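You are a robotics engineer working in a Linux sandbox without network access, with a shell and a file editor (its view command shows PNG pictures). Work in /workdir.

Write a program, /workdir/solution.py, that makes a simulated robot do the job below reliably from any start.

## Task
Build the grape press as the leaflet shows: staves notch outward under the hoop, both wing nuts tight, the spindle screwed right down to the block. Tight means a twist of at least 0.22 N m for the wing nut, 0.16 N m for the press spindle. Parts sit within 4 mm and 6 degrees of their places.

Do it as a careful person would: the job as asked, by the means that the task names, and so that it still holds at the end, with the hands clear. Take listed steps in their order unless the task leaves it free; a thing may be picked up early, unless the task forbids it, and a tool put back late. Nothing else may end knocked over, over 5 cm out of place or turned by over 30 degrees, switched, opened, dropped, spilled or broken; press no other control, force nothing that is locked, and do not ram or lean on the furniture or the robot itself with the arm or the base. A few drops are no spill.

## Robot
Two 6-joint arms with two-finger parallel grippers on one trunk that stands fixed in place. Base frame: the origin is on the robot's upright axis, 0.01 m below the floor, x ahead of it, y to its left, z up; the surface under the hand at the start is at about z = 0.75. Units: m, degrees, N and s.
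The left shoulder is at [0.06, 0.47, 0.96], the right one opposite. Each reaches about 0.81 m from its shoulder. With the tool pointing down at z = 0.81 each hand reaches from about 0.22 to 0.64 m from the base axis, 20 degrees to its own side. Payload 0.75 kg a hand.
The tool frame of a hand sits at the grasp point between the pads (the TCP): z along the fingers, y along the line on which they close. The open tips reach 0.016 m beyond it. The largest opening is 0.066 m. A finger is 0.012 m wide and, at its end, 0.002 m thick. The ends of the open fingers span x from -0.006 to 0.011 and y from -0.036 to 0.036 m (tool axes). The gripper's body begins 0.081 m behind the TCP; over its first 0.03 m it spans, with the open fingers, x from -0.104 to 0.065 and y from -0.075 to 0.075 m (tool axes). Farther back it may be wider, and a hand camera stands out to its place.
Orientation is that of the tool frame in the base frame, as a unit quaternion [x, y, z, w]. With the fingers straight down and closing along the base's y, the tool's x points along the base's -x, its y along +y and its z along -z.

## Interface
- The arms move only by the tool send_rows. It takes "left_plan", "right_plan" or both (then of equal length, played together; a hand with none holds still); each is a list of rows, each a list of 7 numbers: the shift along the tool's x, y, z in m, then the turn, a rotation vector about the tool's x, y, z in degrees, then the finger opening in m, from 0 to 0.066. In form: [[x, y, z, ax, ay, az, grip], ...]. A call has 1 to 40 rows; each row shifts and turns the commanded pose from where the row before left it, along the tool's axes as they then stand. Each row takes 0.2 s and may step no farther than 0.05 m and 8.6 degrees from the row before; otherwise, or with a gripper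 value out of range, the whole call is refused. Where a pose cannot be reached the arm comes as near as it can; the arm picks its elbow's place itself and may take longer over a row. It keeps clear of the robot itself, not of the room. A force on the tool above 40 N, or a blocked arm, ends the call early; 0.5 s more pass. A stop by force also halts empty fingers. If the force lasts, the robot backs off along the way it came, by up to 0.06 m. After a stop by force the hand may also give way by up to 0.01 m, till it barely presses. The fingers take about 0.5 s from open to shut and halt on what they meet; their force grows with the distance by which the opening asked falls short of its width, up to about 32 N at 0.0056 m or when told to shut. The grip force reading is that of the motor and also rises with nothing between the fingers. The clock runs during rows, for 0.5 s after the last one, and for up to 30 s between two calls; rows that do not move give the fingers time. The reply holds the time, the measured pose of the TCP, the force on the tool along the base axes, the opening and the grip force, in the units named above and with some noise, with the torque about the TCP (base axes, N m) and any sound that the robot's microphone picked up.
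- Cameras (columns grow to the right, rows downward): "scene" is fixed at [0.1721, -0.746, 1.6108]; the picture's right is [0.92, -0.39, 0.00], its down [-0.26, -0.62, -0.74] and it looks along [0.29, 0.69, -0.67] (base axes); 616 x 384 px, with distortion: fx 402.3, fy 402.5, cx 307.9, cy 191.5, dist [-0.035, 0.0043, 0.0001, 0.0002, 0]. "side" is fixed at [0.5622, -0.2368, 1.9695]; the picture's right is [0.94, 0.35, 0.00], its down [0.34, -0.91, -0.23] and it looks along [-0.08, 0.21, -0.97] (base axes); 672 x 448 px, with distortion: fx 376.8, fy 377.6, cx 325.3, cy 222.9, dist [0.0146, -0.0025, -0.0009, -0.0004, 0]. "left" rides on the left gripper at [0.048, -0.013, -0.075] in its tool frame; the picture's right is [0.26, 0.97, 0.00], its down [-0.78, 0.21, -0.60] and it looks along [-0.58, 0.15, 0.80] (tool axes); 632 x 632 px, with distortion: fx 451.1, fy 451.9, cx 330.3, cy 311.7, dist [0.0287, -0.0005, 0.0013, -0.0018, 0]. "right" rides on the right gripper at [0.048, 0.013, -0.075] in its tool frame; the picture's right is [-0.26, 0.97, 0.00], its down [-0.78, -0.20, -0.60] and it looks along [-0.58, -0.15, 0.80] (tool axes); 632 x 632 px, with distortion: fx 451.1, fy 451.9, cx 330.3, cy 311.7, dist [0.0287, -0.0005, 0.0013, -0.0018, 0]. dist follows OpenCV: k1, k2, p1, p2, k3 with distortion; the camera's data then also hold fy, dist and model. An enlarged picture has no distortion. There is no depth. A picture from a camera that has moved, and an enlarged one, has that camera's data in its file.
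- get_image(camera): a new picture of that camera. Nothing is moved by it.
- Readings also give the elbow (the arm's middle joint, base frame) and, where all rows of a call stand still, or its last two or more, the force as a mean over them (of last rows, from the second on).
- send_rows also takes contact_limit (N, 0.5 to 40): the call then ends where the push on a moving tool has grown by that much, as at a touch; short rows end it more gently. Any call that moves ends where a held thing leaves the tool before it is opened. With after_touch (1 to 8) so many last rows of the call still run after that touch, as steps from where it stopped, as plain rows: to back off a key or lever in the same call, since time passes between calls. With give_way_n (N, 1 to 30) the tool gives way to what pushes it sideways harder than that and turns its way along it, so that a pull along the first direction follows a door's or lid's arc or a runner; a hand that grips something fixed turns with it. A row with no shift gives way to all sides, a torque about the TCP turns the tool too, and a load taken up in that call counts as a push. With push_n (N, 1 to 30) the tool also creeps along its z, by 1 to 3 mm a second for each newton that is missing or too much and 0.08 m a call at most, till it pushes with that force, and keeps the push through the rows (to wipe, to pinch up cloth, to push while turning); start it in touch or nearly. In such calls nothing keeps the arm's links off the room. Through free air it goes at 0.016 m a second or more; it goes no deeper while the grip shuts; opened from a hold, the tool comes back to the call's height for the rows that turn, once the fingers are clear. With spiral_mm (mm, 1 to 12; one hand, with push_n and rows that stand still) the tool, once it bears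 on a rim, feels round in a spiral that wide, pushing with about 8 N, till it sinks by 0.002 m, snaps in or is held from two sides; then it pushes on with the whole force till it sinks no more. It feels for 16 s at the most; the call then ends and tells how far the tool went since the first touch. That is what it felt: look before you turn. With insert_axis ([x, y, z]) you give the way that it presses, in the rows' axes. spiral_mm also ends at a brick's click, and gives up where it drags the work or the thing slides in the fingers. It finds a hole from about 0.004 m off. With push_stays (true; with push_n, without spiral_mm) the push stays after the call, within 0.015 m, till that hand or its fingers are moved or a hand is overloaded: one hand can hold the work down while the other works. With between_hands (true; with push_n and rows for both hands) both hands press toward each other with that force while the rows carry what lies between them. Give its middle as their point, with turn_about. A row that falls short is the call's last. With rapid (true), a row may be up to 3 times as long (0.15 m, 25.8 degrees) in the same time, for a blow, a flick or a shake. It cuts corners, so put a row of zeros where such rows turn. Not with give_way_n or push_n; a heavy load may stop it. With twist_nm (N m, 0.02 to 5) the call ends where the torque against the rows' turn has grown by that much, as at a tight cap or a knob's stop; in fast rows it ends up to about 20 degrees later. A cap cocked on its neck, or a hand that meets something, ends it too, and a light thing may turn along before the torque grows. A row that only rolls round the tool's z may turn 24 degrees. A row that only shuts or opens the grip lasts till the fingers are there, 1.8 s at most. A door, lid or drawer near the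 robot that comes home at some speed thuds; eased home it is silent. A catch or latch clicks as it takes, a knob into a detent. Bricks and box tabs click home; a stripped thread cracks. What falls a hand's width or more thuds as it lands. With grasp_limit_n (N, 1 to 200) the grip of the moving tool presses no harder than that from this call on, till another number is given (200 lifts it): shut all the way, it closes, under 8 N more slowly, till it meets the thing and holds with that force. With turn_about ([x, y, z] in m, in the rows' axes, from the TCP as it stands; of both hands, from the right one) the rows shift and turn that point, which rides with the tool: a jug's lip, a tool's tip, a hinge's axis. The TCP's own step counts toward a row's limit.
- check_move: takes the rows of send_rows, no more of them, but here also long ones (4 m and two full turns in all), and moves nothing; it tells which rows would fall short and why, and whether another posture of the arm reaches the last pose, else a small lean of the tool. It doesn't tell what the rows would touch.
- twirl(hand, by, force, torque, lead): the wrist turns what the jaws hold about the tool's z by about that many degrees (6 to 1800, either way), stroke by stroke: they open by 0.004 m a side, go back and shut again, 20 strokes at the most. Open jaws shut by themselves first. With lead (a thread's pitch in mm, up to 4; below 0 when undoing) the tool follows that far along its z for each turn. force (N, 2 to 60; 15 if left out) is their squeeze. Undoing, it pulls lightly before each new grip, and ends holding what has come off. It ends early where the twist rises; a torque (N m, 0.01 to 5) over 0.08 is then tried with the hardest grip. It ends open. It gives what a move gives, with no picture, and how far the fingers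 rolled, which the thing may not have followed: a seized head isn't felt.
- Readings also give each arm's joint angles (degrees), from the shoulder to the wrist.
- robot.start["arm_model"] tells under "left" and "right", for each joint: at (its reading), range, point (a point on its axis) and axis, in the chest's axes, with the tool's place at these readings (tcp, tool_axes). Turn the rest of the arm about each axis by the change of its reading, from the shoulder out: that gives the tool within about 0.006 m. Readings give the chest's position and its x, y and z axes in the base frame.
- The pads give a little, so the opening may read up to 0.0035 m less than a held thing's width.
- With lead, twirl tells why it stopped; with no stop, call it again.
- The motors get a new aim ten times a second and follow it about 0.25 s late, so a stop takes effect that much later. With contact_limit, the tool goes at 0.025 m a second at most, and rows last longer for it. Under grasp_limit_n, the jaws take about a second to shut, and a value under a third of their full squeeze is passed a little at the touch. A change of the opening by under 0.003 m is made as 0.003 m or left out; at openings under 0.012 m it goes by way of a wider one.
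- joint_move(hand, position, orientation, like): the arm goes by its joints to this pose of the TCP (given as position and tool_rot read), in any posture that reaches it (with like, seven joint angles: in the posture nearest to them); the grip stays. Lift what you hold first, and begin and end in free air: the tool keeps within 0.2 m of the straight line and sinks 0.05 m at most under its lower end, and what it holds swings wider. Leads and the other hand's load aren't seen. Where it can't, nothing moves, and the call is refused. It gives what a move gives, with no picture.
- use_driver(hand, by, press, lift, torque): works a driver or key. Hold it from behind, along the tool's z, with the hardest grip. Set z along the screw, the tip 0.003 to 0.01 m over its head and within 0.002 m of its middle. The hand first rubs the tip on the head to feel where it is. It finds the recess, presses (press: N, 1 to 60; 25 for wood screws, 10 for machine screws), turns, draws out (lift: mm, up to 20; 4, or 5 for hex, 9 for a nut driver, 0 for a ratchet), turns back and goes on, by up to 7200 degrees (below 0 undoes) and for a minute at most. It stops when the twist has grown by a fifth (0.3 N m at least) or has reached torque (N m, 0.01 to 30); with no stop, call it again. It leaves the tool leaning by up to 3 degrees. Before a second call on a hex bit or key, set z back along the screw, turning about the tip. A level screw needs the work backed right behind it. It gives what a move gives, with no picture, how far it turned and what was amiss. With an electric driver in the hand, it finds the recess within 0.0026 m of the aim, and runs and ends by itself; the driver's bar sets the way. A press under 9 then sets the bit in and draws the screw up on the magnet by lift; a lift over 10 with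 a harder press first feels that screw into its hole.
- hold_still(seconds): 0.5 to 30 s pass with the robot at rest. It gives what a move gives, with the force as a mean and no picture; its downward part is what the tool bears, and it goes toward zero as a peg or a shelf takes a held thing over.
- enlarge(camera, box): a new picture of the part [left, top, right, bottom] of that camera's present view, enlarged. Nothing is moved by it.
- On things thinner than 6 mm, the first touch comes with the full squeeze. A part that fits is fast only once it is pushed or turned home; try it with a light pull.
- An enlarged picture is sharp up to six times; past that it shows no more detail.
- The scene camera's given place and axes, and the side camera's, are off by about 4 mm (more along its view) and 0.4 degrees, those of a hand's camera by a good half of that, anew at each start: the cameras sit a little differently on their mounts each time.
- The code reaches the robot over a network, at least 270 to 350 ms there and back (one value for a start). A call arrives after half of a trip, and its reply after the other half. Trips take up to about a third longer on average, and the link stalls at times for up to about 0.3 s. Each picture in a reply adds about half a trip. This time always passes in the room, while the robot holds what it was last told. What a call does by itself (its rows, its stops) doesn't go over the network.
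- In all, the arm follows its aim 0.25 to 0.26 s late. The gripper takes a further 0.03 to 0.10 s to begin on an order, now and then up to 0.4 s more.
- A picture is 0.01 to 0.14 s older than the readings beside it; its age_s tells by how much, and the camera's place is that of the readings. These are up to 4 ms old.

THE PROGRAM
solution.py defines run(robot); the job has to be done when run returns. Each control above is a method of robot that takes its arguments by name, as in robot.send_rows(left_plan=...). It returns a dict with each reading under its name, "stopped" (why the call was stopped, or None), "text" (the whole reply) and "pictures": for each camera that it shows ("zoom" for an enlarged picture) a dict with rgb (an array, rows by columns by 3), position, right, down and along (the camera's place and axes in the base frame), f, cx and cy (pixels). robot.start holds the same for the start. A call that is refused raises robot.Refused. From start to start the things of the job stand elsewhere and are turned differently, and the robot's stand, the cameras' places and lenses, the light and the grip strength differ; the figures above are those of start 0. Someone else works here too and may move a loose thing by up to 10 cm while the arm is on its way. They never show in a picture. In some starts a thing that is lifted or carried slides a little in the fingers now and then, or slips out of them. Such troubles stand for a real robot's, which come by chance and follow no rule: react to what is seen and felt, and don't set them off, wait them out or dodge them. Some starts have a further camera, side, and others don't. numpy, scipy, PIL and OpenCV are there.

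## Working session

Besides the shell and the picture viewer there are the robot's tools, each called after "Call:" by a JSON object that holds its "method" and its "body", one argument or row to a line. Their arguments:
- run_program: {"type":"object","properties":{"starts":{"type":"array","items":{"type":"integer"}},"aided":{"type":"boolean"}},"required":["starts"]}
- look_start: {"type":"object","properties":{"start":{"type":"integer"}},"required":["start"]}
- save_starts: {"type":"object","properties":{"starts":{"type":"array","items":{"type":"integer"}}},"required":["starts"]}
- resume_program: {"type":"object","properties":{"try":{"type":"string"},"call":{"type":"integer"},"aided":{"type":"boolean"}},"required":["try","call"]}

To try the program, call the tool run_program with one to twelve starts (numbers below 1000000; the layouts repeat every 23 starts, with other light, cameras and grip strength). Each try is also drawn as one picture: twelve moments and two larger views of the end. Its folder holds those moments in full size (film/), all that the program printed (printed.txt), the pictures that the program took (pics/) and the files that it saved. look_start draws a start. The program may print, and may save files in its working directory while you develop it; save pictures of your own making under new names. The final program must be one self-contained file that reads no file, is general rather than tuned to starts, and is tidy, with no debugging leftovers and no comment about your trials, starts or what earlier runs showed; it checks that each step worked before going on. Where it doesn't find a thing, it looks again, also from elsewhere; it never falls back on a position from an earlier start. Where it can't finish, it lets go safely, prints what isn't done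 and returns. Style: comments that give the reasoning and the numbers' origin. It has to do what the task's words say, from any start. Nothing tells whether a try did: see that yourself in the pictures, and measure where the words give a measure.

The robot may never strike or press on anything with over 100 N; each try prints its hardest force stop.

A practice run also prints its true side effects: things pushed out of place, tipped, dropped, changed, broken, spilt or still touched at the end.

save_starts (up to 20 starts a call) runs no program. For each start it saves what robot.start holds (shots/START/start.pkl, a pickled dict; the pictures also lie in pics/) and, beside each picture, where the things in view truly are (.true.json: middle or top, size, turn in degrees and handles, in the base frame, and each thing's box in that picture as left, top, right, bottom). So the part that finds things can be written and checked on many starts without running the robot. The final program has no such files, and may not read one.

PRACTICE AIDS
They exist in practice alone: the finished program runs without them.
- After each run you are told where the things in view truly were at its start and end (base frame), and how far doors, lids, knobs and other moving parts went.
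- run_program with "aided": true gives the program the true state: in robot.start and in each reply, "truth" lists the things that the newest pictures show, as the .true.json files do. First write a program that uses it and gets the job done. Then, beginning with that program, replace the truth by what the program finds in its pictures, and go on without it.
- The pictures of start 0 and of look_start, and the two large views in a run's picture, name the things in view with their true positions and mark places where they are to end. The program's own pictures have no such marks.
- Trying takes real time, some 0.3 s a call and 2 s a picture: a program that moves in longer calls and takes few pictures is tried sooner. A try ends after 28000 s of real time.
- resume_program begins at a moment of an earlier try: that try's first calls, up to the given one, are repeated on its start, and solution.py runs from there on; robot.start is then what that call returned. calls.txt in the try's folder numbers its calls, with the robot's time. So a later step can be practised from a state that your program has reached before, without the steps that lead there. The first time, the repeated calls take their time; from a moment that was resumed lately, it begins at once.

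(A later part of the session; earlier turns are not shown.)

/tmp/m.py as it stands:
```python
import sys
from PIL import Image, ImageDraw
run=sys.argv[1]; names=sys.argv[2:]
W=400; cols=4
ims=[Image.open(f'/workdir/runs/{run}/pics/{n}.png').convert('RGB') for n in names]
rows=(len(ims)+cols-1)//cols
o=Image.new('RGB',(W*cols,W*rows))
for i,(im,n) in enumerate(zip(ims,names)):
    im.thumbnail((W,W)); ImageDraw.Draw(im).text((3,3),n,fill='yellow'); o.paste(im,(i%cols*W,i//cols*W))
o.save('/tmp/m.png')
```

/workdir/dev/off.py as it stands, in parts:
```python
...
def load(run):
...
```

```bash
cd /workdir && cp solution.py dev/final_v3.py && awk 'length>125 {print FILENAME": "FNR": "length}' src/*.py; diff dev/final_v2.py solution.py
```

```text
src/p2_vision.py: 338: 127
src/p5_find.py: 183: 126
src/p5_find.py: 203: 126
1193a1194,1196
>     def pose_of(self, kind):
>         return next(thing.pose for thing in self.things if thing.kind is kind)
> 
1756a1760,1764
> def shifted_over(pose, other):
>     """A pose shifted sideways till it is straight over or under another."""
>     return shift((place_of(other) - place_of(pose)) * [1, 1, 0]) @ pose
> 
> 
1880,1885c1888
<         """Lower the held thing into a seat whose last so many mm are a close fit. False if it won't go in.
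< 
<         The arm lands within about 1 mm of its aim, which is more than some seats leave, so the thing
<         pecks lightly at places round the aim till it sinks in.
<         """
<         thing = arm.held
---
>         """Take the held thing into a seat whose last so many mm are a close fit. False if it won't go in."""
1887c1890
<         gaps = room(apply(shift(np.outer(heights, Z)) @ seat, thing.kind.dots), self.scene.others()).min(0)
---
>         gaps = room(apply(shift(np.outer(heights, Z)) @ seat, arm.held.kind.dots), self.scene.others()).min(0)
1894a1898,1910
>         return self.peck(arm, seat, depth)
> 
>     def put_block(self, arm, seat, depth):
>         """Put the block over the plate's peg. On the way down both drift with the hand, so they are then centred."""
>         return self.put(arm, shifted_over(seat, self.scene.pose_of(PLATE)), depth) and self.peck(arm, seat, 0)
> 
>     def peck(self, arm, seat, depth):
>         """Lower the held thing into a seat from just above it. False if it won't go in.
> 
>         The arm lands within about 1 mm of its aim, which is more than some seats leave, so the thing
>         pecks lightly at places round the aim till it sinks in.
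>         """
>         thing = arm.held
1934c1950
<         thing.pose = shift((place_of(thing.pose) - place_of(spot)) * [1, 1, 0]) @ spot
---
>         thing.pose = shifted_over(spot, thing.pose)
2154c2170
<     def start_nut(self, arm, seat):
---
>     def start_nut(self, arm, seat, depth):
2156c2172
<         nut, mouth = arm.held, above(seat, NUT_LEAD_IN)
---
>         nut, mouth = arm.held, above(seat, depth)
2185a2202
>         insert = {BLOCK: self.put_block, NUT: self.start_nut}.get(kind, self.put)
2200c2217
<                 if not (self.start_nut(arm, carry.target) if kind is NUT else self.put(arm, carry.target, depth - fall)):
---
>                 if not insert(arm, carry.target, depth - fall):
2219,2223d2235
<     def over(self, kind, height):
<         """The place in the press at some height over the middle of the part of a kind, as that really sits."""
<         pose = next(thing.pose for thing in self.scene.things if thing.kind is kind)
<         return [*place_of(inv(self.scene.base.pose) @ pose)[:2], height]
< 
2248,2249c2260
<         # Its hollow foot goes over the plate's peg.
<         self.install(BLOCK, self.upright(self.over(PLATE, TRAY_TOP + PLATE_THICK), 15), PLATE_HIGH - PLATE_THICK)
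---
>         self.install(BLOCK, self.upright((TRAY_TOP + PLATE_THICK) * Z, 15), PLATE_HIGH - PLATE_THICK)
2259,2260c2270,2271
<         start = self.over(BEAM, COLLAR_TOP + BOSS_TOP - SPINDLE_LEAD_IN)
<         self.install(SPINDLE, self.upright(start, 10), SPINDLE_LEAD_IN)
---
>         seats = self.upright((COLLAR_TOP + BOSS_TOP - SPINDLE_LEAD_IN) * Z, 10)
>         self.install(SPINDLE, shifted_over(seats, self.scene.pose_of(BEAM)), SPINDLE_LEAD_IN)
```

Call:
{"method": "run_program", "body": {
  "starts": [310,311,312,313,314]
}}

```text
start 310: the program ran to its end; ended at 4256 s after 2118 calls; force stops 27, the hardest at 40 N; side effects: none; picture: runs/072_start310/film.png
truly, at the start (base frame, m): oak stave middle [0.37, 0.316, 0.796], turned -103.0 degrees; oak stave middle [0.459, 0.293, 0.796], turned 122.0 degrees; oak stave middle [0.373, 0.132, 0.796], turned -55.0 degrees; oak stave middle [0.545, 0.125, 0.796], turned 19.0 degrees; oak stave middle [0.585, 0.376, 0.796], turned -177.0 degrees; oak stave middle [0.589, 0.311, 0.796], turned -177.0 degrees; oak stave middle [0.593, 0.247, 0.796], turned -177.0 degrees; oak stave middle [0.612, 0.118, 0.796], turned -118.0 degrees; iron hoop middle [0.721, 0.313, 0.755], turned -8.0 degrees; pressing plate middle [0.411, -0.178, 0.769], turned -59.0 degrees; pressing block middle [0.635, -0.223, 0.791], turned -50.0 degrees; press beam middle [0.74, -0.252, 0.759], turned -83.0 degrees; wing nut middle [0.433, -0.38, 0.76], turned 152.0 degrees; wing nut middle [0.462, -0.45, 0.76], turned -63.0 degrees; press spindle middle [0.676, -0.371, 0.765], turned -56.0 degrees; copper coil middle [0.449, 1.012, 0.809], turned -87.0 degrees
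truly, at the end (base frame, m): oak stave middle [0.619, -0.03, 0.832], turned 3.0 degrees; oak stave middle [0.561, 0.022, 0.832], turned 94.0 degrees; oak stave middle [0.528, -0.073, 0.832], turned -131.0 degrees; oak stave middle [0.6, 0.008, 0.832], turned 48.0 degrees; oak stave middle [0.567, -0.088, 0.832], turned -87.0 degrees; oak stave middle [0.51, -0.036, 0.832], turned -176.0 degrees; oak stave middle [0.523, 0.003, 0.832], turned 140.0 degrees; oak stave middle [0.605, -0.07, 0.832], turned -42.0 degrees; iron hoop middle [0.566, -0.032, 0.873], turned 93.0 degrees; pressing plate middle [0.565, -0.033, 0.823], turned 15.0 degrees; pressing block middle [0.565, -0.033, 0.857], turned -73.0 degrees; press beam middle [0.564, -0.034, 0.924], turned -87.0 degrees; wing nut middle [0.558, 0.072, 0.941], turned 144.0 degrees; wing nut middle [0.57, -0.138, 0.941], turned -78.0 degrees; press spindle middle [0.564, -0.034, 0.941], turned -105.0 degrees
The press is built.

start 311: the program ran to its end; ended at 3102 s after 1441 calls; force stops 0; side effects: none; picture: runs/072_start311/film.png
truly, at the start (base frame, m): oak stave middle [0.329, 0.242, 0.779], turned 89.0 degrees; oak stave middle [0.43, 0.295, 0.779], turned -110.0 degrees; oak stave middle [0.294, 0.102, 0.779], turned -93.0 degrees; oak stave middle [0.49, 0.125, 0.779], turned 179.0 degrees; oak stave middle [0.555, 0.4, 0.779], turned -156.0 degrees; oak stave middle [0.582, 0.253, 0.779], turned 179.0 degrees; oak stave middle [0.581, 0.188, 0.779], turned 179.0 degrees; oak stave middle [0.448, 0.091, 0.779], turned 159.0 degrees; iron hoop middle [0.719, 0.242, 0.738], turned -9.0 degrees; pressing plate middle [0.505, -0.338, 0.752], turned 81.0 degrees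; pressing block middle [0.655, -0.247, 0.774], turned 63.0 degrees; press beam middle [0.636, -0.487, 0.742], turned -83.0 degrees; wing nut middle [0.377, -0.321, 0.743], turned 99.0 degrees; wing nut middle [0.317, -0.35, 0.743], turned -6.0 degrees; press spindle middle [0.53, -0.448, 0.749], turned 106.0 degrees
truly, at the end (base frame, m): oak stave middle [0.494, -0.049, 0.815], turned 133.0 degrees; oak stave middle [0.478, -0.088, 0.815], turned 179.0 degrees; oak stave middle [0.492, -0.126, 0.815], turned -136.0 degrees; oak stave middle [0.532, -0.034, 0.815], turned 88.0 degrees; oak stave middle [0.586, -0.089, 0.815], turned -1.0 degrees; oak stave middle [0.569, -0.128, 0.815], turned -46.0 degrees; oak stave middle [0.57, -0.051, 0.815], turned 44.0 degrees; oak stave middle [0.531, -0.143, 0.815], turned -91.0 degrees; iron hoop middle [0.534, -0.088, 0.855], turned 89.0 degrees; pressing plate middle [0.532, -0.088, 0.806], turned 128.0 degrees; pressing block middle [0.531, -0.088, 0.84], turned 81.0 degrees; press beam middle [0.531, -0.088, 0.907], turned -91.0 degrees; wing nut middle [0.529, -0.194, 0.924], turned -98.0 degrees; wing nut middle [0.533, 0.016, 0.924], turned -137.0 degrees; press spindle middle [0.531, -0.088, 0.924], turned -159.0 degrees
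The press is built.

start 312: the program ran to its end; ended at 3196 s after 1487 calls; force stops 2, the hardest at 40 N; side effects: none; picture: runs/072_start312/film.png
truly, at the start (base frame, m): oak stave middle [0.308, 0.388, 0.78], turned 118.0 degrees; oak stave middle [0.421, 0.319, 0.78], turned -176.0 degrees; oak stave middle [0.352, 0.303, 0.78], turned 153.0 degrees; oak stave middle [0.43, 0.189, 0.78], turned -176.0 degrees; oak stave middle [0.524, 0.436, 0.78], turned 28.0 degrees; oak stave middle [0.511, 0.325, 0.78], turned -176.0 degrees; oak stave middle [0.515, 0.261, 0.78], turned -176.0 degrees; oak stave middle [0.495, 0.152, 0.78], turned 70.0 degrees; iron hoop middle [0.683, 0.298, 0.74], turned -29.0 degrees; pressing plate middle [0.397, -0.207, 0.753], turned -27.0 degrees; pressing block middle [0.639, -0.106, 0.775], turned 154.0 degrees; press beam middle [0.688, -0.31, 0.744], turned -86.0 degrees; wing nut middle [0.28, -0.227, 0.744], turned -108.0 degrees; wing nut middle [0.471, -0.402, 0.744], turned -1.0 degrees; press spindle middle [0.537, -0.277, 0.75], turned -91.0 degrees
truly, at the end (base frame, m): oak stave middle [0.495, -0.074, 0.817], turned -86.0 degrees; oak stave middle [0.436, -0.024, 0.817], turned -176.0 degrees; oak stave middle [0.527, 0.022, 0.817], turned 49.0 degrees; oak stave middle [0.449, 0.017, 0.817], turned 138.0 degrees; oak stave middle [0.487, 0.035, 0.817], turned 94.0 degrees; oak stave middle [0.546, -0.015, 0.817], turned 4.0 degrees; oak stave middle [0.455, -0.061, 0.817], turned -131.0 degrees; oak stave middle [0.533, -0.055, 0.817], turned -39.0 degrees; iron hoop middle [0.491, -0.02, 0.857], turned -86.0 degrees; pressing plate middle [0.492, -0.019, 0.808],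 turned 35.0 degrees; pressing block middle [0.492, -0.019, 0.841], turned 123.0 degrees; press beam middle [0.492, -0.019, 0.909], turned -86.0 degrees; wing nut middle [0.483, 0.085, 0.925], turned -14.0 degrees; wing nut middle [0.499, -0.124, 0.925], turned 60.0 degrees; press spindle middle [0.492, -0.019, 0.926], turned 176.0 degrees
The press is built.

start 313: the program ran to its end; ended at 2852 s after 1308 calls; force stops 1, the hardest at 40 N; side effects: none; picture: runs/072_start313/film.png
truly, at the start (base frame, m): oak stave middle [0.622, 0.363, 0.795], turned 23.0 degrees; oak stave middle [0.456, 0.31, 0.795], turned -19.0 degrees; oak stave middle [0.366, 0.226, 0.795], turned -21.0 degrees; oak stave middle [0.397, 0.072, 0.795], turned 169.0 degrees; oak stave middle [0.58, 0.351, 0.795], turned 176.0 degrees; oak stave middle [0.576, 0.286, 0.795], turned 176.0 degrees; oak stave middle [0.572, 0.221, 0.795], turned 176.0 degrees; oak stave middle [0.644, 0.062, 0.795], turned 66.0 degrees; iron hoop middle [0.722, 0.249, 0.755], turned 7.0 degrees; pressing plate middle [0.311, -0.178, 0.768], turned 165.0 degrees; pressing block middle [0.522, -0.276, 0.79], turned 52.0 degrees; press beam middle [0.689, -0.394, 0.759], turned 37.0 degrees; wing nut middle [0.382, -0.393, 0.759], turned -115.0 degrees; wing nut middle [0.308, -0.369, 0.759], turned 6.0 degrees; press spindle middle [0.487, -0.385, 0.765], turned -151.0 degrees; copper coil middle [0.521, 0.998, 0.809], turned -94.0 degrees
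truly, at the end (base frame, m): oak stave middle [0.513, 0.001, 0.831], turned 86.0 degrees; oak stave middle [0.468, -0.09, 0.831], turned -138.0 degrees; oak stave middle [0.507, -0.109, 0.831], turned -94.0 degrees; oak stave middle [0.474, -0.012, 0.831], turned 131.0 degrees; oak stave middle [0.564, -0.056, 0.831], turned -4.0 degrees; oak stave middle [0.455, -0.05, 0.831], turned 175.0 degrees; oak stave middle [0.551, -0.017, 0.831], turned 42.0 degrees; oak stave middle [0.546, -0.095, 0.831], turned -50.0 degrees; iron hoop middle [0.511, -0.054, 0.872], turned -93.0 degrees; pressing plate middle [0.511, -0.053, 0.822], turned -123.0 degrees; pressing block middle [0.511, -0.054, 0.856], turned 115.0 degrees; press beam middle [0.509, -0.052, 0.924], turned 86.0 degrees; wing nut middle [0.503, -0.158, 0.94], turned -71.0 degrees; wing nut middle [0.516, 0.051, 0.94], turned 164.0 degrees; press spindle middle [0.509, -0.052, 0.94], turned -103.0 degrees
The press is built.

start 314: the program ran to its end; ended at 3293 s after 1463 calls; force stops 0; side effects: none; picture: runs/072_start314/film.png
truly, at the start (base frame, m): oak stave middle [0.367, 0.232, 0.778], turned 96.0 degrees; oak stave middle [0.522, 0.309, 0.778], turned 178.0 degrees; oak stave middle [0.37, 0.181, 0.778], turned -179.0 degrees; oak stave middle [0.303, 0.064, 0.778], turned -111.0 degrees; oak stave middle [0.596, 0.407, 0.778], turned 88.0 degrees; oak stave middle [0.612, 0.306, 0.778], turned 178.0 degrees; oak stave middle [0.61, 0.241, 0.778], turned 178.0 degrees; oak stave middle [0.548, 0.112, 0.778], turned 58.0 degrees; iron hoop middle [0.721, 0.295, 0.738], turned 17.0 degrees; pressing plate middle [0.512, -0.232, 0.751], turned 17.0 degrees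; pressing block middle [0.619, -0.292, 0.773], turned 162.0 degrees; press beam middle [0.764, -0.45, 0.742], turned 81.0 degrees; wing nut middle [0.349, -0.427, 0.742], turned -152.0 degrees; wing nut middle [0.597, -0.455, 0.742], turned -118.0 degrees; press spindle middle [0.544, -0.361, 0.748], turned -87.0 degrees
truly, at the end (base frame, m): oak stave middle [0.52, 0.005, 0.815], turned 133.0 degrees; oak stave middle [0.613, -0.036, 0.814], turned -2.0 degrees; oak stave middle [0.504, -0.034, 0.815], turned 179.0 degrees; oak stave middle [0.518, -0.072, 0.814], turned -136.0 degrees; oak stave middle [0.556, -0.09, 0.814], turned -92.0 degrees; oak stave middle [0.559, 0.02, 0.814], turned 88.0 degrees; oak stave middle [0.597, 0.003, 0.814], turned 43.0 degrees; oak stave middle [0.595, -0.075, 0.814], turned -47.0 degrees; iron hoop middle [0.559, -0.035, 0.855], turned 89.0 degrees; pressing plate middle [0.557, -0.034, 0.805], turned 74.0 degrees; pressing block middle [0.557, -0.033, 0.839], turned 116.0 degrees; press beam middle [0.558, -0.034, 0.907], turned 88.0 degrees; wing nut middle [0.56, 0.07, 0.923], turned 167.0 degrees; wing nut middle [0.555, -0.14, 0.923], turned -115.0 degrees; press spindle middle [0.558, -0.034, 0.924], turned -101.0 degrees
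The press is built.
```

View /workdir/runs/072_start310/film.png

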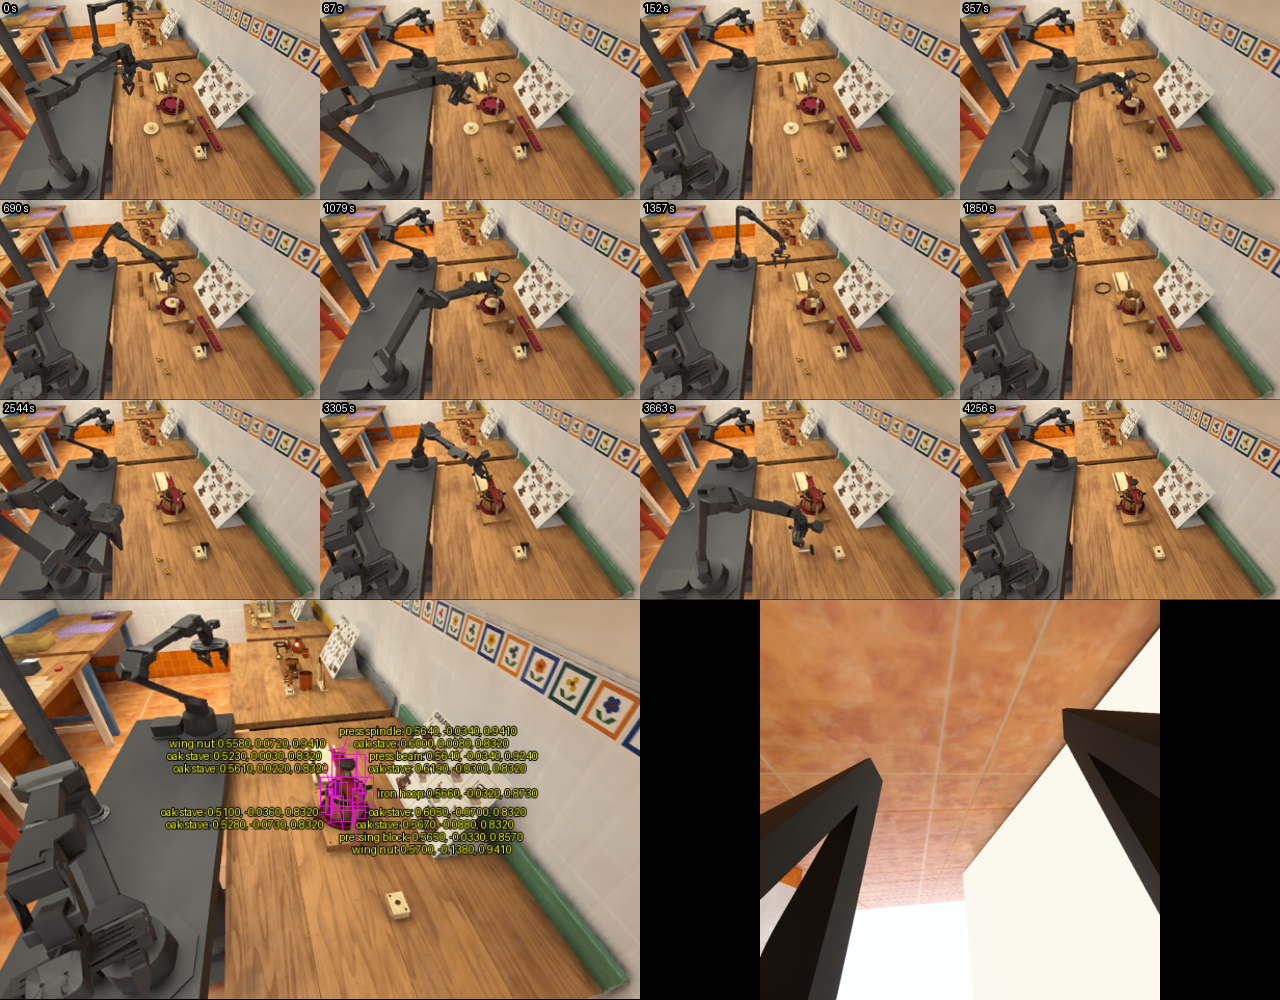

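```bash
cd /workdir && cat > /tmp/tl.py <<'E'
import sys,glob,json,os,numpy as np
run='/workdir/runs/'+sys.argv[1]
calls=[l.split() for l in open(run+'/calls.txt')]
pc=[c for c in calls if c[3] in('get_image','enlarge')]
fs=sorted((f for f in glob.glob(run+'/pics/*.json') if not os.path.basename(f).startswith('000')),key=lambda f:int(os.path.basename(f).split('_')[0]))
last=None;out=[]
for c,f in zip(pc,fs):
    n=os.path.basename(f)[:-5]
    if not n.endswith(('left','right')): continue
    j=json.load(open(f));s=1 if n.endswith('left') else -1
    R=np.array([j['right'],j['down'],j['along']]).T@np.array([[.26*s,.97,0],[-.78,.205*s,-.6],[-.58,.15*s,.8]])
    p=np.array(j['position'])*1000+R@np.array([3-48,13*s,90])
    if last is None or np.linalg.norm(p-last)>70: out.append([c[0],n,p.round().astype(int).tolist(),0]);last=p
    out[-1][-1]+=1
a,b=map(int,sys.argv[2:4])
for o,nx in zip(out,out[1:]+[[calls[-1][0]]]):
    if a<=int(o[0])<=b and int(nx[0])-int(o[0])>=int(sys.argv[4]): print(*o,'calls',int(nx[0])-int(o[0]))
E
python3 /tmp/tl.py 072_start310 100 3000 25
```

```text
119 143_right [563, -37, 841] 9 calls 66
193 224_right [529, -42, 871] 7 calls 37
246 280_left [590, -89, 920] 16 calls 179
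475 519_left [590, -91, 921] 16 calls 190
689 739_right [600, 1, 922] 4 calls 32
740 792_left [539, -8, 914] 4 calls 31
1225 1287_right [520, -16, 919] 6 calls 30
1506 1573_right [572, -136, 958] 25 calls 154
1697 1767_left [553, 52, 967] 27 calls 179
1915 1989_right [566, -40, 989] 39 calls 203
```

```bash
cd /workdir && N=$(ls runs/072_start310/pics | grep left.png | sed 's/.png//' | sort -n | awk -F_ '$1>=280 && $1<=725'); echo $N; python3 /tmp/m.py 072_start310 $(echo $N | awk '{for(i=1;i<=NF;i+=4) printf $i" "}'); awk '$1>=244 && $1<=330 {printf "%s%s ", substr($4,1,1)=="s"?"":substr($4,1,1), sprintf("%.1f",$2-t)} {t=$2}' runs/072_start310/calls.txt
```

```text
280_left 285_left 300_left 314_left 328_left 338_left 353_left 366_left 374_left 388_left 401_left 409_left 423_left 436_left 451_left 461_left 467_left 470_left 475_left 480_left 482_left 490_left 493_left 496_left 502_left 507_left 509_left 515_left 519_left 525_left 541_left 554_left 566_left 579_left 586_left 599_left 614_left 623_left 637_left 650_left 665_left 679_left 694_left 709_left 714_left 717_left
1.2 1.3 g0.4 e0.5 e0.5 1.6 1.6 g0.4 e0.4 e0.5 1.6 1.6 1.3 1.2 1.2 1.3 1.2 1.2 1.3 2.2 1.4 g0.3 e0.5 e0.5 1.7 1.3 1.2 1.3 1.2 1.3 1.2 1.3 2.2 1.2 g0.3 e0.5 e0.5 1.7 1.3 1.3 1.2 1.2 1.2 1.5 1.2 2.0 1.5 1.2 g0.3 e0.5 e0.5 1.6 1.2 1.2 1.3 2.0 1.4 g0.3 e0.5 e0.5 1.6 1.2 1.3 1.2 1.3 1.2 1.3 1.2 2.3 1.4 1.2 1.5 g0.3 e0.5 e0.5 1.6 1.3 1.2 1.2 1.3 1.2 2.2 1.4 1.3 g0.3 e0.5 e0.5 
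```

View /tmp/m.png

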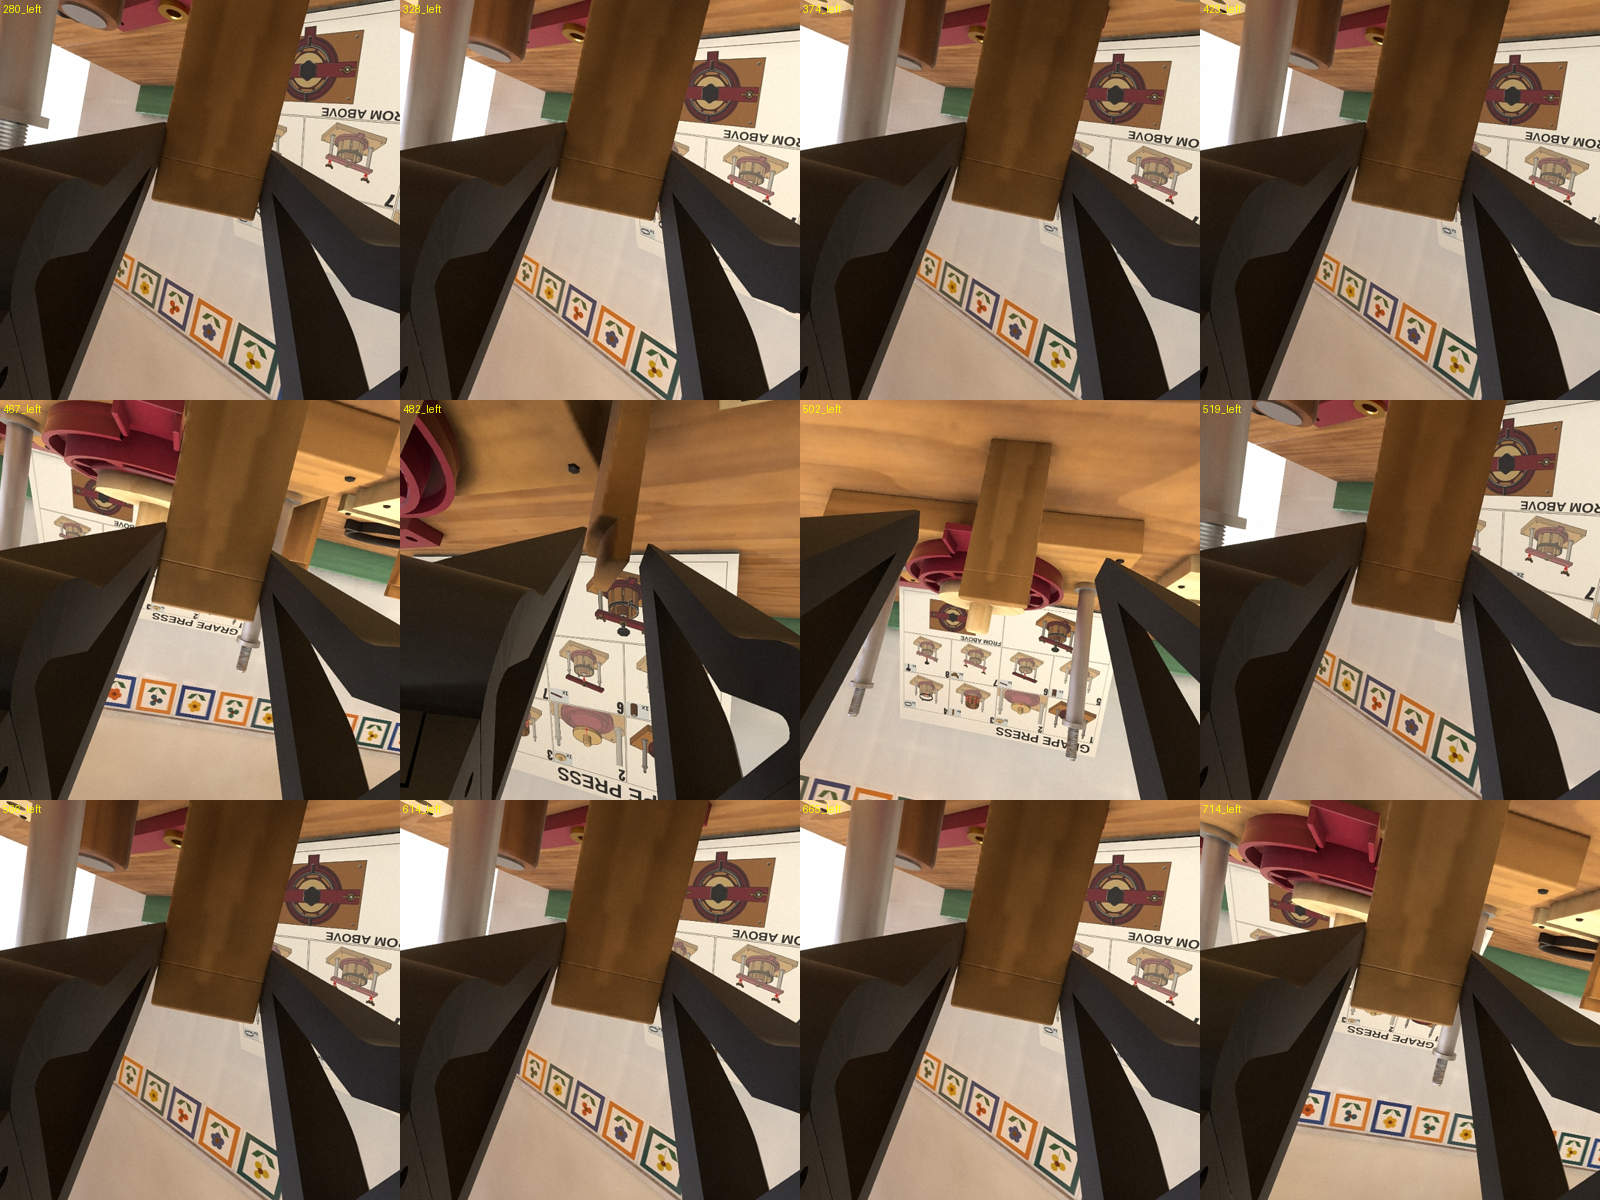

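```bash
cd /workdir; cmp solution.py dev/final_v3.py && echo same; wc solution.py; ls | head -50; free -m
```

```text
same
  2297  16064 127458 solution.py
dev
pics
runs
shots
solution.py
src
start0
               total        used        free      shared  buff/cache   available
Mem:            3983         406        3533          13         334        3576
Swap:              0           0           0
```

Call:
{"method": "run_program", "body": {
  "starts": [315,316,317,318,319]
}}

```text
start 315: the program ran to its end; ended at 2511 s after 1195 calls; force stops 0; side effects: none; picture: runs/073_start315/film.png
truly, at the start (base frame, m): oak stave middle [0.411, 0.344, 0.787], turned 64.0 degrees; oak stave middle [0.404, 0.167, 0.787], turned -157.0 degrees; oak stave middle [0.452, 0.209, 0.787], turned 180.0 degrees; oak stave middle [0.333, 0.173, 0.787], turned -57.0 degrees; oak stave middle [0.573, 0.431, 0.787], turned 101.0 degrees; oak stave middle [0.542, 0.274, 0.787], turned 180.0 degrees; oak stave middle [0.542, 0.209, 0.787], turned 180.0 degrees; oak stave middle [0.541, 0.144, 0.787], turned 180.0 degrees; iron hoop middle [0.674, 0.266, 0.747], turned 16.0 degrees; pressing plate middle [0.293, -0.061, 0.76], turned -70.0 degrees; pressing block middle [0.553, -0.265, 0.782], turned -14.0 degrees; press beam middle [0.659, -0.426, 0.751], turned -50.0 degrees; wing nut middle [0.331, -0.243, 0.751], turned 45.0 degrees; wing nut middle [0.41, -0.375, 0.751], turned -100.0 degrees; press spindle middle [0.473, -0.298, 0.757], turned -32.0 degrees
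truly, at the end (base frame, m): oak stave middle [0.457, -0.03, 0.824], turned 135.0 degrees; oak stave middle [0.534, -0.107, 0.824], turned -46.0 degrees; oak stave middle [0.441, -0.069, 0.824], turned 180.0 degrees; oak stave middle [0.496, -0.124, 0.824], turned -90.0 degrees; oak stave middle [0.535, -0.03, 0.824], turned 45.0 degrees; oak stave middle [0.457, -0.108, 0.824], turned -135.0 degrees; oak stave middle [0.551, -0.069, 0.824], turned 0.0 degrees; oak stave middle [0.496, -0.014, 0.824], turned 90.0 degrees; iron hoop middle [0.497, -0.07, 0.864], turned 89.0 degrees; pressing plate middle [0.496, -0.068, 0.815], turned -180.0 degrees; pressing block middle [0.496, -0.068, 0.848], turned -2.0 degrees; press beam middle [0.496, -0.068, 0.916], turned 90.0 degrees; wing nut middle [0.496, 0.036, 0.932], turned 168.0 degrees; wing nut middle [0.495, -0.174, 0.932], turned -83.0 degrees; press spindle middle [0.496, -0.068, 0.933], turned -166.0 degrees
The press is built.

start 316: the program ran to its end; ended at 1093 s after 524 calls; force stops 0; side effects: none; picture: runs/073_start316/film.png
truly, at the start (base frame, m): oak stave middle [0.575, 0.519, 0.792], turned -55.0 degrees; oak stave middle [0.346, 0.319, 0.792], turned -119.0 degrees; oak stave middle [0.43, 0.334, 0.792], turned 73.0 degrees; oak stave middle [0.327, 0.198, 0.792], turned -138.0 degrees; oak stave middle [0.612, 0.426, 0.792], turned 175.0 degrees; oak stave middle [0.606, 0.361, 0.792], turned 175.0 degrees; oak stave middle [0.6, 0.297, 0.792], turned 175.0 degrees; oak stave middle [0.595, 0.232, 0.792], turned 175.0 degrees; iron hoop middle [0.745, 0.325, 0.752], turned -1.0 degrees; pressing plate middle [0.362, -0.3, 0.765], turned 151.0 degrees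; pressing block middle [0.576, -0.172, 0.787], turned -87.0 degrees; press beam middle [0.686, -0.383, 0.756], turned -94.0 degrees; wing nut middle [0.424, -0.171, 0.756], turned -70.0 degrees; wing nut middle [0.431, -0.45, 0.756], turned 84.0 degrees; press spindle middle [0.582, -0.358, 0.762], turned 62.0 degrees
truly, at the end (base frame, m): oak stave middle [0.575, 0.519, 0.792], turned -55.0 degrees; oak stave middle [0.496, 0.066, 0.828], turned 130.0 degrees; oak stave middle [0.566, -0.018, 0.828], turned -51.0 degrees; oak stave middle [0.586, 0.019, 0.828], turned -5.0 degrees; oak stave middle [0.573, 0.059, 0.828], turned 40.0 degrees; oak stave middle [0.606, 0.361, 0.792], turned 175.0 degrees; oak stave middle [0.6, 0.297, 0.792], turned 175.0 degrees; oak stave middle [0.595, 0.232, 0.792], turned 175.0 degrees; iron hoop middle [0.745, 0.325, 0.752], turned -1.0 degrees; pressing plate middle [0.531, 0.024, 0.819], turned 42.0 degrees; pressing block middle [0.576, -0.172, 0.787], turned -87.0 degrees; press beam middle [0.686, -0.383, 0.756], turned -94.0 degrees; wing nut middle [0.424, -0.171, 0.756], turned -70.0 degrees; wing nut middle [0.431, -0.45, 0.756], turned 84.0 degrees; press spindle middle [0.582, -0.358, 0.762], turned 62.0 degrees
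Stopped: the oak stave does not go into its place. Not done: the staves, the hoop, the block, the beam, the wing nuts, the spindle.

start 317: the program ran to its end; ended at 2868 s after 1286 calls; force stops 1, the hardest at 40 N; side effects: none; picture: runs/073_start317/film.png
truly, at the start (base frame, m): oak stave middle [0.38, 0.432, 0.793], turned 82.0 degrees; oak stave middle [0.419, 0.32, 0.793], turned 104.0 degrees; oak stave middle [0.467, 0.23, 0.793], turned -174.0 degrees; oak stave middle [0.507, 0.124, 0.793], turned -54.0 degrees; oak stave middle [0.496, 0.469, 0.793], turned -46.0 degrees; oak stave middle [0.55, 0.304, 0.793], turned -174.0 degrees; oak stave middle [0.556, 0.239, 0.793], turned -174.0 degrees; oak stave middle [0.562, 0.174, 0.793], turned -174.0 degrees; iron hoop middle [0.703, 0.204, 0.753], turned -31.0 degrees; pressing plate middle [0.343, -0.348, 0.766], turned -67.0 degrees; pressing block middle [0.529, -0.259, 0.788], turned -95.0 degrees; press beam middle [0.566, -0.524, 0.757], turned -71.0 degrees; wing nut middle [0.429, -0.294, 0.757], turned 111.0 degrees; wing nut middle [0.481, -0.46, 0.757], turned 112.0 degrees; press spindle middle [0.673, -0.307, 0.763], turned 123.0 degrees
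truly, at the end (base frame, m): oak stave middle [0.496, -0.006, 0.829], turned 140.0 degrees; oak stave middle [0.593, -0.036, 0.829], turned 6.0 degrees; oak stave middle [0.484, -0.047, 0.829], turned -175.0 degrees; oak stave middle [0.573, 0.001, 0.829], turned 51.0 degrees; oak stave middle [0.581, -0.076, 0.829], turned -39.0 degrees; oak stave middle [0.503, -0.084, 0.829], turned -129.0 degrees; oak stave middle [0.544, -0.096, 0.829], turned -84.0 degrees; oak stave middle [0.533, 0.013, 0.829], turned 96.0 degrees; iron hoop middle [0.538, -0.042, 0.87], turned 95.0 degrees; pressing plate middle [0.538, -0.041, 0.82], turned 179.0 degrees; pressing block middle [0.538, -0.042, 0.854], turned 176.0 degrees; press beam middle [0.539, -0.04, 0.922], turned -84.0 degrees; wing nut middle [0.548, -0.146, 0.938], turned 52.0 degrees; wing nut middle [0.528, 0.063, 0.938], turned -19.0 degrees; press spindle middle [0.539, -0.04, 0.938], turned -174.0 degrees
The press is built.

start 318: the program ran to its end; ended at 3255 s after 1558 calls; force stops 0; side effects: none; picture: runs/073_start318/film.png
truly, at the start (base frame, m): oak stave middle [0.316, 0.378, 0.782], turned -34.0 degrees; oak stave middle [0.318, 0.243, 0.782], turned 168.0 degrees; oak stave middle [0.454, 0.177, 0.782], turned -21.0 degrees; oak stave middle [0.341, 0.09, 0.782], turned 103.0 degrees; oak stave middle [0.514, 0.481, 0.782], turned 134.0 degrees; oak stave middle [0.574, 0.293, 0.782], turned -176.0 degrees; oak stave middle [0.578, 0.228, 0.782], turned -176.0 degrees; oak stave middle [0.583, 0.163, 0.782], turned -176.0 degrees; iron hoop middle [0.67, 0.248, 0.741], turned 3.0 degrees; pressing plate middle [0.408, -0.267, 0.755], turned 99.0 degrees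; pressing block middle [0.646, -0.267, 0.777], turned 129.0 degrees; press beam middle [0.76, -0.452, 0.745], turned -138.0 degrees; wing nut middle [0.318, -0.352, 0.746], turned -165.0 degrees; wing nut middle [0.395, -0.394, 0.746], turned -47.0 degrees; press spindle middle [0.593, -0.435, 0.752], turned -72.0 degrees; copper coil middle [0.423, 0.991, 0.795], turned -86.0 degrees
truly, at the end (base frame, m): oak stave middle [0.589, -0.01, 0.818], turned 49.0 degrees; oak stave middle [0.517, -0.094, 0.818], turned -131.0 degrees; oak stave middle [0.595, -0.088, 0.818], turned -41.0 degrees; oak stave middle [0.608, -0.048, 0.818], turned 4.0 degrees; oak stave middle [0.55, 0.003, 0.818], turned 94.0 degrees; oak stave middle [0.499, -0.056, 0.818], turned -176.0 degrees; oak stave middle [0.557, -0.107, 0.818], turned -86.0 degrees; oak stave middle [0.512, -0.016, 0.818], turned 139.0 degrees; iron hoop middle [0.554, -0.052, 0.858], turned 94.0 degrees; pressing plate middle [0.554, -0.052, 0.809], turned 178.0 degrees; pressing block middle [0.554, -0.051, 0.843], turned 118.0 degrees; press beam middle [0.554, -0.051, 0.91], turned -86.0 degrees; wing nut middle [0.546, 0.053, 0.927], turned -5.0 degrees; wing nut middle [0.561, -0.157, 0.927], turned 75.0 degrees; press spindle middle [0.554, -0.051, 0.927], turned -105.0 degrees
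The press is built.

start 319: the program ran to its end; ended at 2409 s after 951 calls; force stops 0; side effects: none; picture: runs/073_start319/film.png
truly, at the start (base frame, m): oak stave middle [0.446, 0.47, 0.783], turned -106.0 degrees; oak stave middle [0.425, 0.312, 0.783], turned 103.0 degrees; oak stave middle [0.541, 0.243, 0.783], turned -173.0 degrees; oak stave middle [0.51, 0.218, 0.783], turned 25.0 degrees; oak stave middle [0.698, 0.431, 0.783], turned 114.0 degrees; oak stave middle [0.623, 0.317, 0.783], turned -173.0 degrees; oak stave middle [0.631, 0.253, 0.783], turned -173.0 degrees; oak stave middle [0.728, 0.13, 0.783], turned 108.0 degrees; iron hoop middle [0.746, 0.29, 0.743], turned 7.0 degrees; pressing plate middle [0.515, -0.215, 0.756], turned 155.0 degrees; pressing block middle [0.769, -0.195, 0.778], turned -24.0 degrees; press beam middle [0.799, -0.369, 0.747], turned 94.0 degrees; wing nut middle [0.417, -0.232, 0.747], turned 66.0 degrees; wing nut middle [0.648, -0.417, 0.747], turned 99.0 degrees; press spindle middle [0.712, -0.364, 0.777], turned 97.0 degrees
truly, at the end (base frame, m): oak stave middle [0.673, -0.021, 0.819], turned 7.0 degrees; oak stave middle [0.575, 0.006, 0.819], turned 141.0 degrees; oak stave middle [0.584, -0.071, 0.819], turned -128.0 degrees; oak stave middle [0.625, -0.082, 0.819], turned -83.0 degrees; oak stave middle [0.493, 0.333, 0.743], turned -83.0 degrees; oak stave middle [0.564, -0.034, 0.819], turned -174.0 degrees; oak stave middle [0.612, 0.027, 0.819], turned 97.0 degrees; oak stave middle [0.652, 0.015, 0.819], turned 52.0 degrees; iron hoop middle [0.746, 0.29, 0.743], turned 7.0 degrees; pressing plate middle [0.617, -0.028, 0.81], turned 72.0 degrees; pressing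 block middle [0.769, -0.195, 0.778], turned -24.0 degrees; press beam middle [0.799, -0.369, 0.747], turned 94.0 degrees; wing nut middle [0.417, -0.232, 0.747], turned 66.0 degrees; wing nut middle [0.648, -0.417, 0.747], turned 99.0 degrees; press spindle middle [0.712, -0.364, 0.777], turned 97.0 degrees
Stopped: the oak stave does not go into its place. Not done: the staves, the hoop, the block, the beam, the wing nuts, the spindle.
```

```bash
cd /workdir; ls runs/073_start316 runs/073_start316/pics | head -30; ls runs/073_start316/pics | wc -l; cat runs/073_start316/printed.txt; tail -150 runs/073_start316/calls.txt | cut -c1-120
```

```text
runs/073_start316:
calls.txt
film
film.png
pics
printed.txt
solution.py

runs/073_start316/pics:
000_left.json
000_left.png
000_right.json
000_right.png
000_scene.json
000_scene.png
000_side.json
000_side.png
007_side.json
007_side.png
008_scene.json
008_scene.png
009_zoom.json
009_zoom.png
010_zoom.json
010_zoom.png
011_zoom.json
011_zoom.png
012_zoom.json
012_zoom.png
015_left.json
520
Stopped: the oak stave does not go into its place. Not done: the staves, the hoop, the block, the beam, the wing nuts, the spindle.
375 714.6 s send_rows
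376 716.4 s joint_move
377 716.7 s enlarge
378 717.2 s enlarge
379 721.8 s send_rows
380 722.1 s get_image
381 726.3 s send_rows
382 728.1 s joint_move
383 733.3 s send_rows
384 733.6 s get_image
385 737.8 s send_rows
386 738.1 s get_image
387 746.3 s send_rows
388 746.6 s get_image
389 747.1 s enlarge
390 747.6 s enlarge
391 754.4 s send_rows
392 754.7 s get_image
393 762.0 s send_rows
394 763.8 s joint_move
395 764.0 s enlarge
396 764.5 s enlarge
397 769.1 s send_rows
398 769.4 s get_image
399 773.6 s send_rows
400 775.4 s joint_move
401 780.7 s send_rows
402 781.0 s get_image
403 785.2 s send_rows
404 785.5 s get_image
405 793.8 s send_rows
406 794.1 s get_image
407 794.6 s enlarge
408 795.0 s enlarge
409 801.9 s send_rows
410 803.1 s send_rows
411 804.4 s send_rows
412 804.7 s get_image
413 806.7 s send_rows
414 807.0 s get_image
415 814.2 s send_rows
416 816.0 s joint_move
417 816.3 s enlarge
418 816.8 s enlarge
419 821.4 s send_rows
420 821.7 s get_image
421 825.9 s send_rows
422 827.6 s joint_move
423 832.9 s send_rows
424 833.2 s get_image
425 837.4 s send_rows
426 837.7 s get_image
427 845.9 s send_rows
428 846.2 s get_image
429 846.7 s enlarge
430 847.2 s enlarge
431 854.1 s send_rows
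432 855.3 s send_rows
433 855.6 s get_image
434 862.8 s send_rows
435 864.6 s joint_move
436 864.9 s enlarge
437 865.4 s enlarge
438 870.0 s send_rows
439 870.3 s get_image
440 874.5 s send_rows
441 876.3 s joint_move
442 881.5 s send_rows
443 881.9 s get_image
444 886.1 s send_rows
445 886.4 s get_image
446 894.6 s send_rows
447 894.9 s get_image
448 895.4 s enlarge
449 895.9 s enlarge
450 902.7 s send_rows
451 903.9 s send_rows
452 904.2 s get_image
453 911.5 s send_rows
454 913.2 s joint_move
455 913.6 s enlarge
456 914.0 s enlarge
457 918.6 s send_rows
458 918.9 s get_image
459 923.3 s send_rows
460 925.1 s joint_move
461 930.4 s send_rows
462 930.7 s get_image
463 934.9 s send_rows
464 935.2 s get_image
465 943.5 s send_rows
466 943.8 s get_image
467 944.3 s enlarge
468 944.7 s enlarge
469 951.6 s send_rows
470 952.9 s send_rows
471 954.0 s send_rows
472 954.4 s get_image
473 961.6 s send_rows
474 963.4 s joint_move
475 963.7 s enlarge
476 964.1 s enlarge
477 968.7 s send_rows
478 969.0 s get_image
479 973.2 s send_rows
480 975.0 s joint_move
481 980.3 s send_rows
482 980.6 s get_image
483 984.8 s send_rows
484 985.1 s get_image
485 993.5 s send_rows
486 993.9 s get_image
487 994.4 s enlarge
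488 994.8 s enlarge
489 1001.9 s send_rows
490 1002.2 s get_image
491 1009.4 s send_rows
492 1011.2 s joint_move
493 1011.5 s enlarge
494 1012.0 s enlarge
495 1016.6 s send_rows
496 1017.0 s get_image
497 1021.1 s send_rows
498 1022.9 s joint_move
499 1028.2 s send_rows
500 1028.5 s get_image
501 1032.7 s send_rows
502 1033.0 s get_image
503 1041.3 s send_rows
504 1041.6 s get_image
505 1042.1 s enlarge
506 1042.5 s enlarge
507 1049.4 s send_rows
508 1050.6 s send_rows
509 1051.9 s send_rows
510 1052.2 s get_image
511 1059.4 s send_rows
512 1061.2 s joint_move
513 1061.5 s enlarge
514 1061.9 s enlarge
515 1066.5 s send_rows
516 1066.8 s get_image
517 1071.0 s send_rows
518 1072.8 s joint_move
519 1078.0 s send_rows
520 1078.3 s get_image
521 1082.6 s send_rows
522 1082.9 s get_image
523 1091.2 s send_rows
524 1093.0 s joint_move
```

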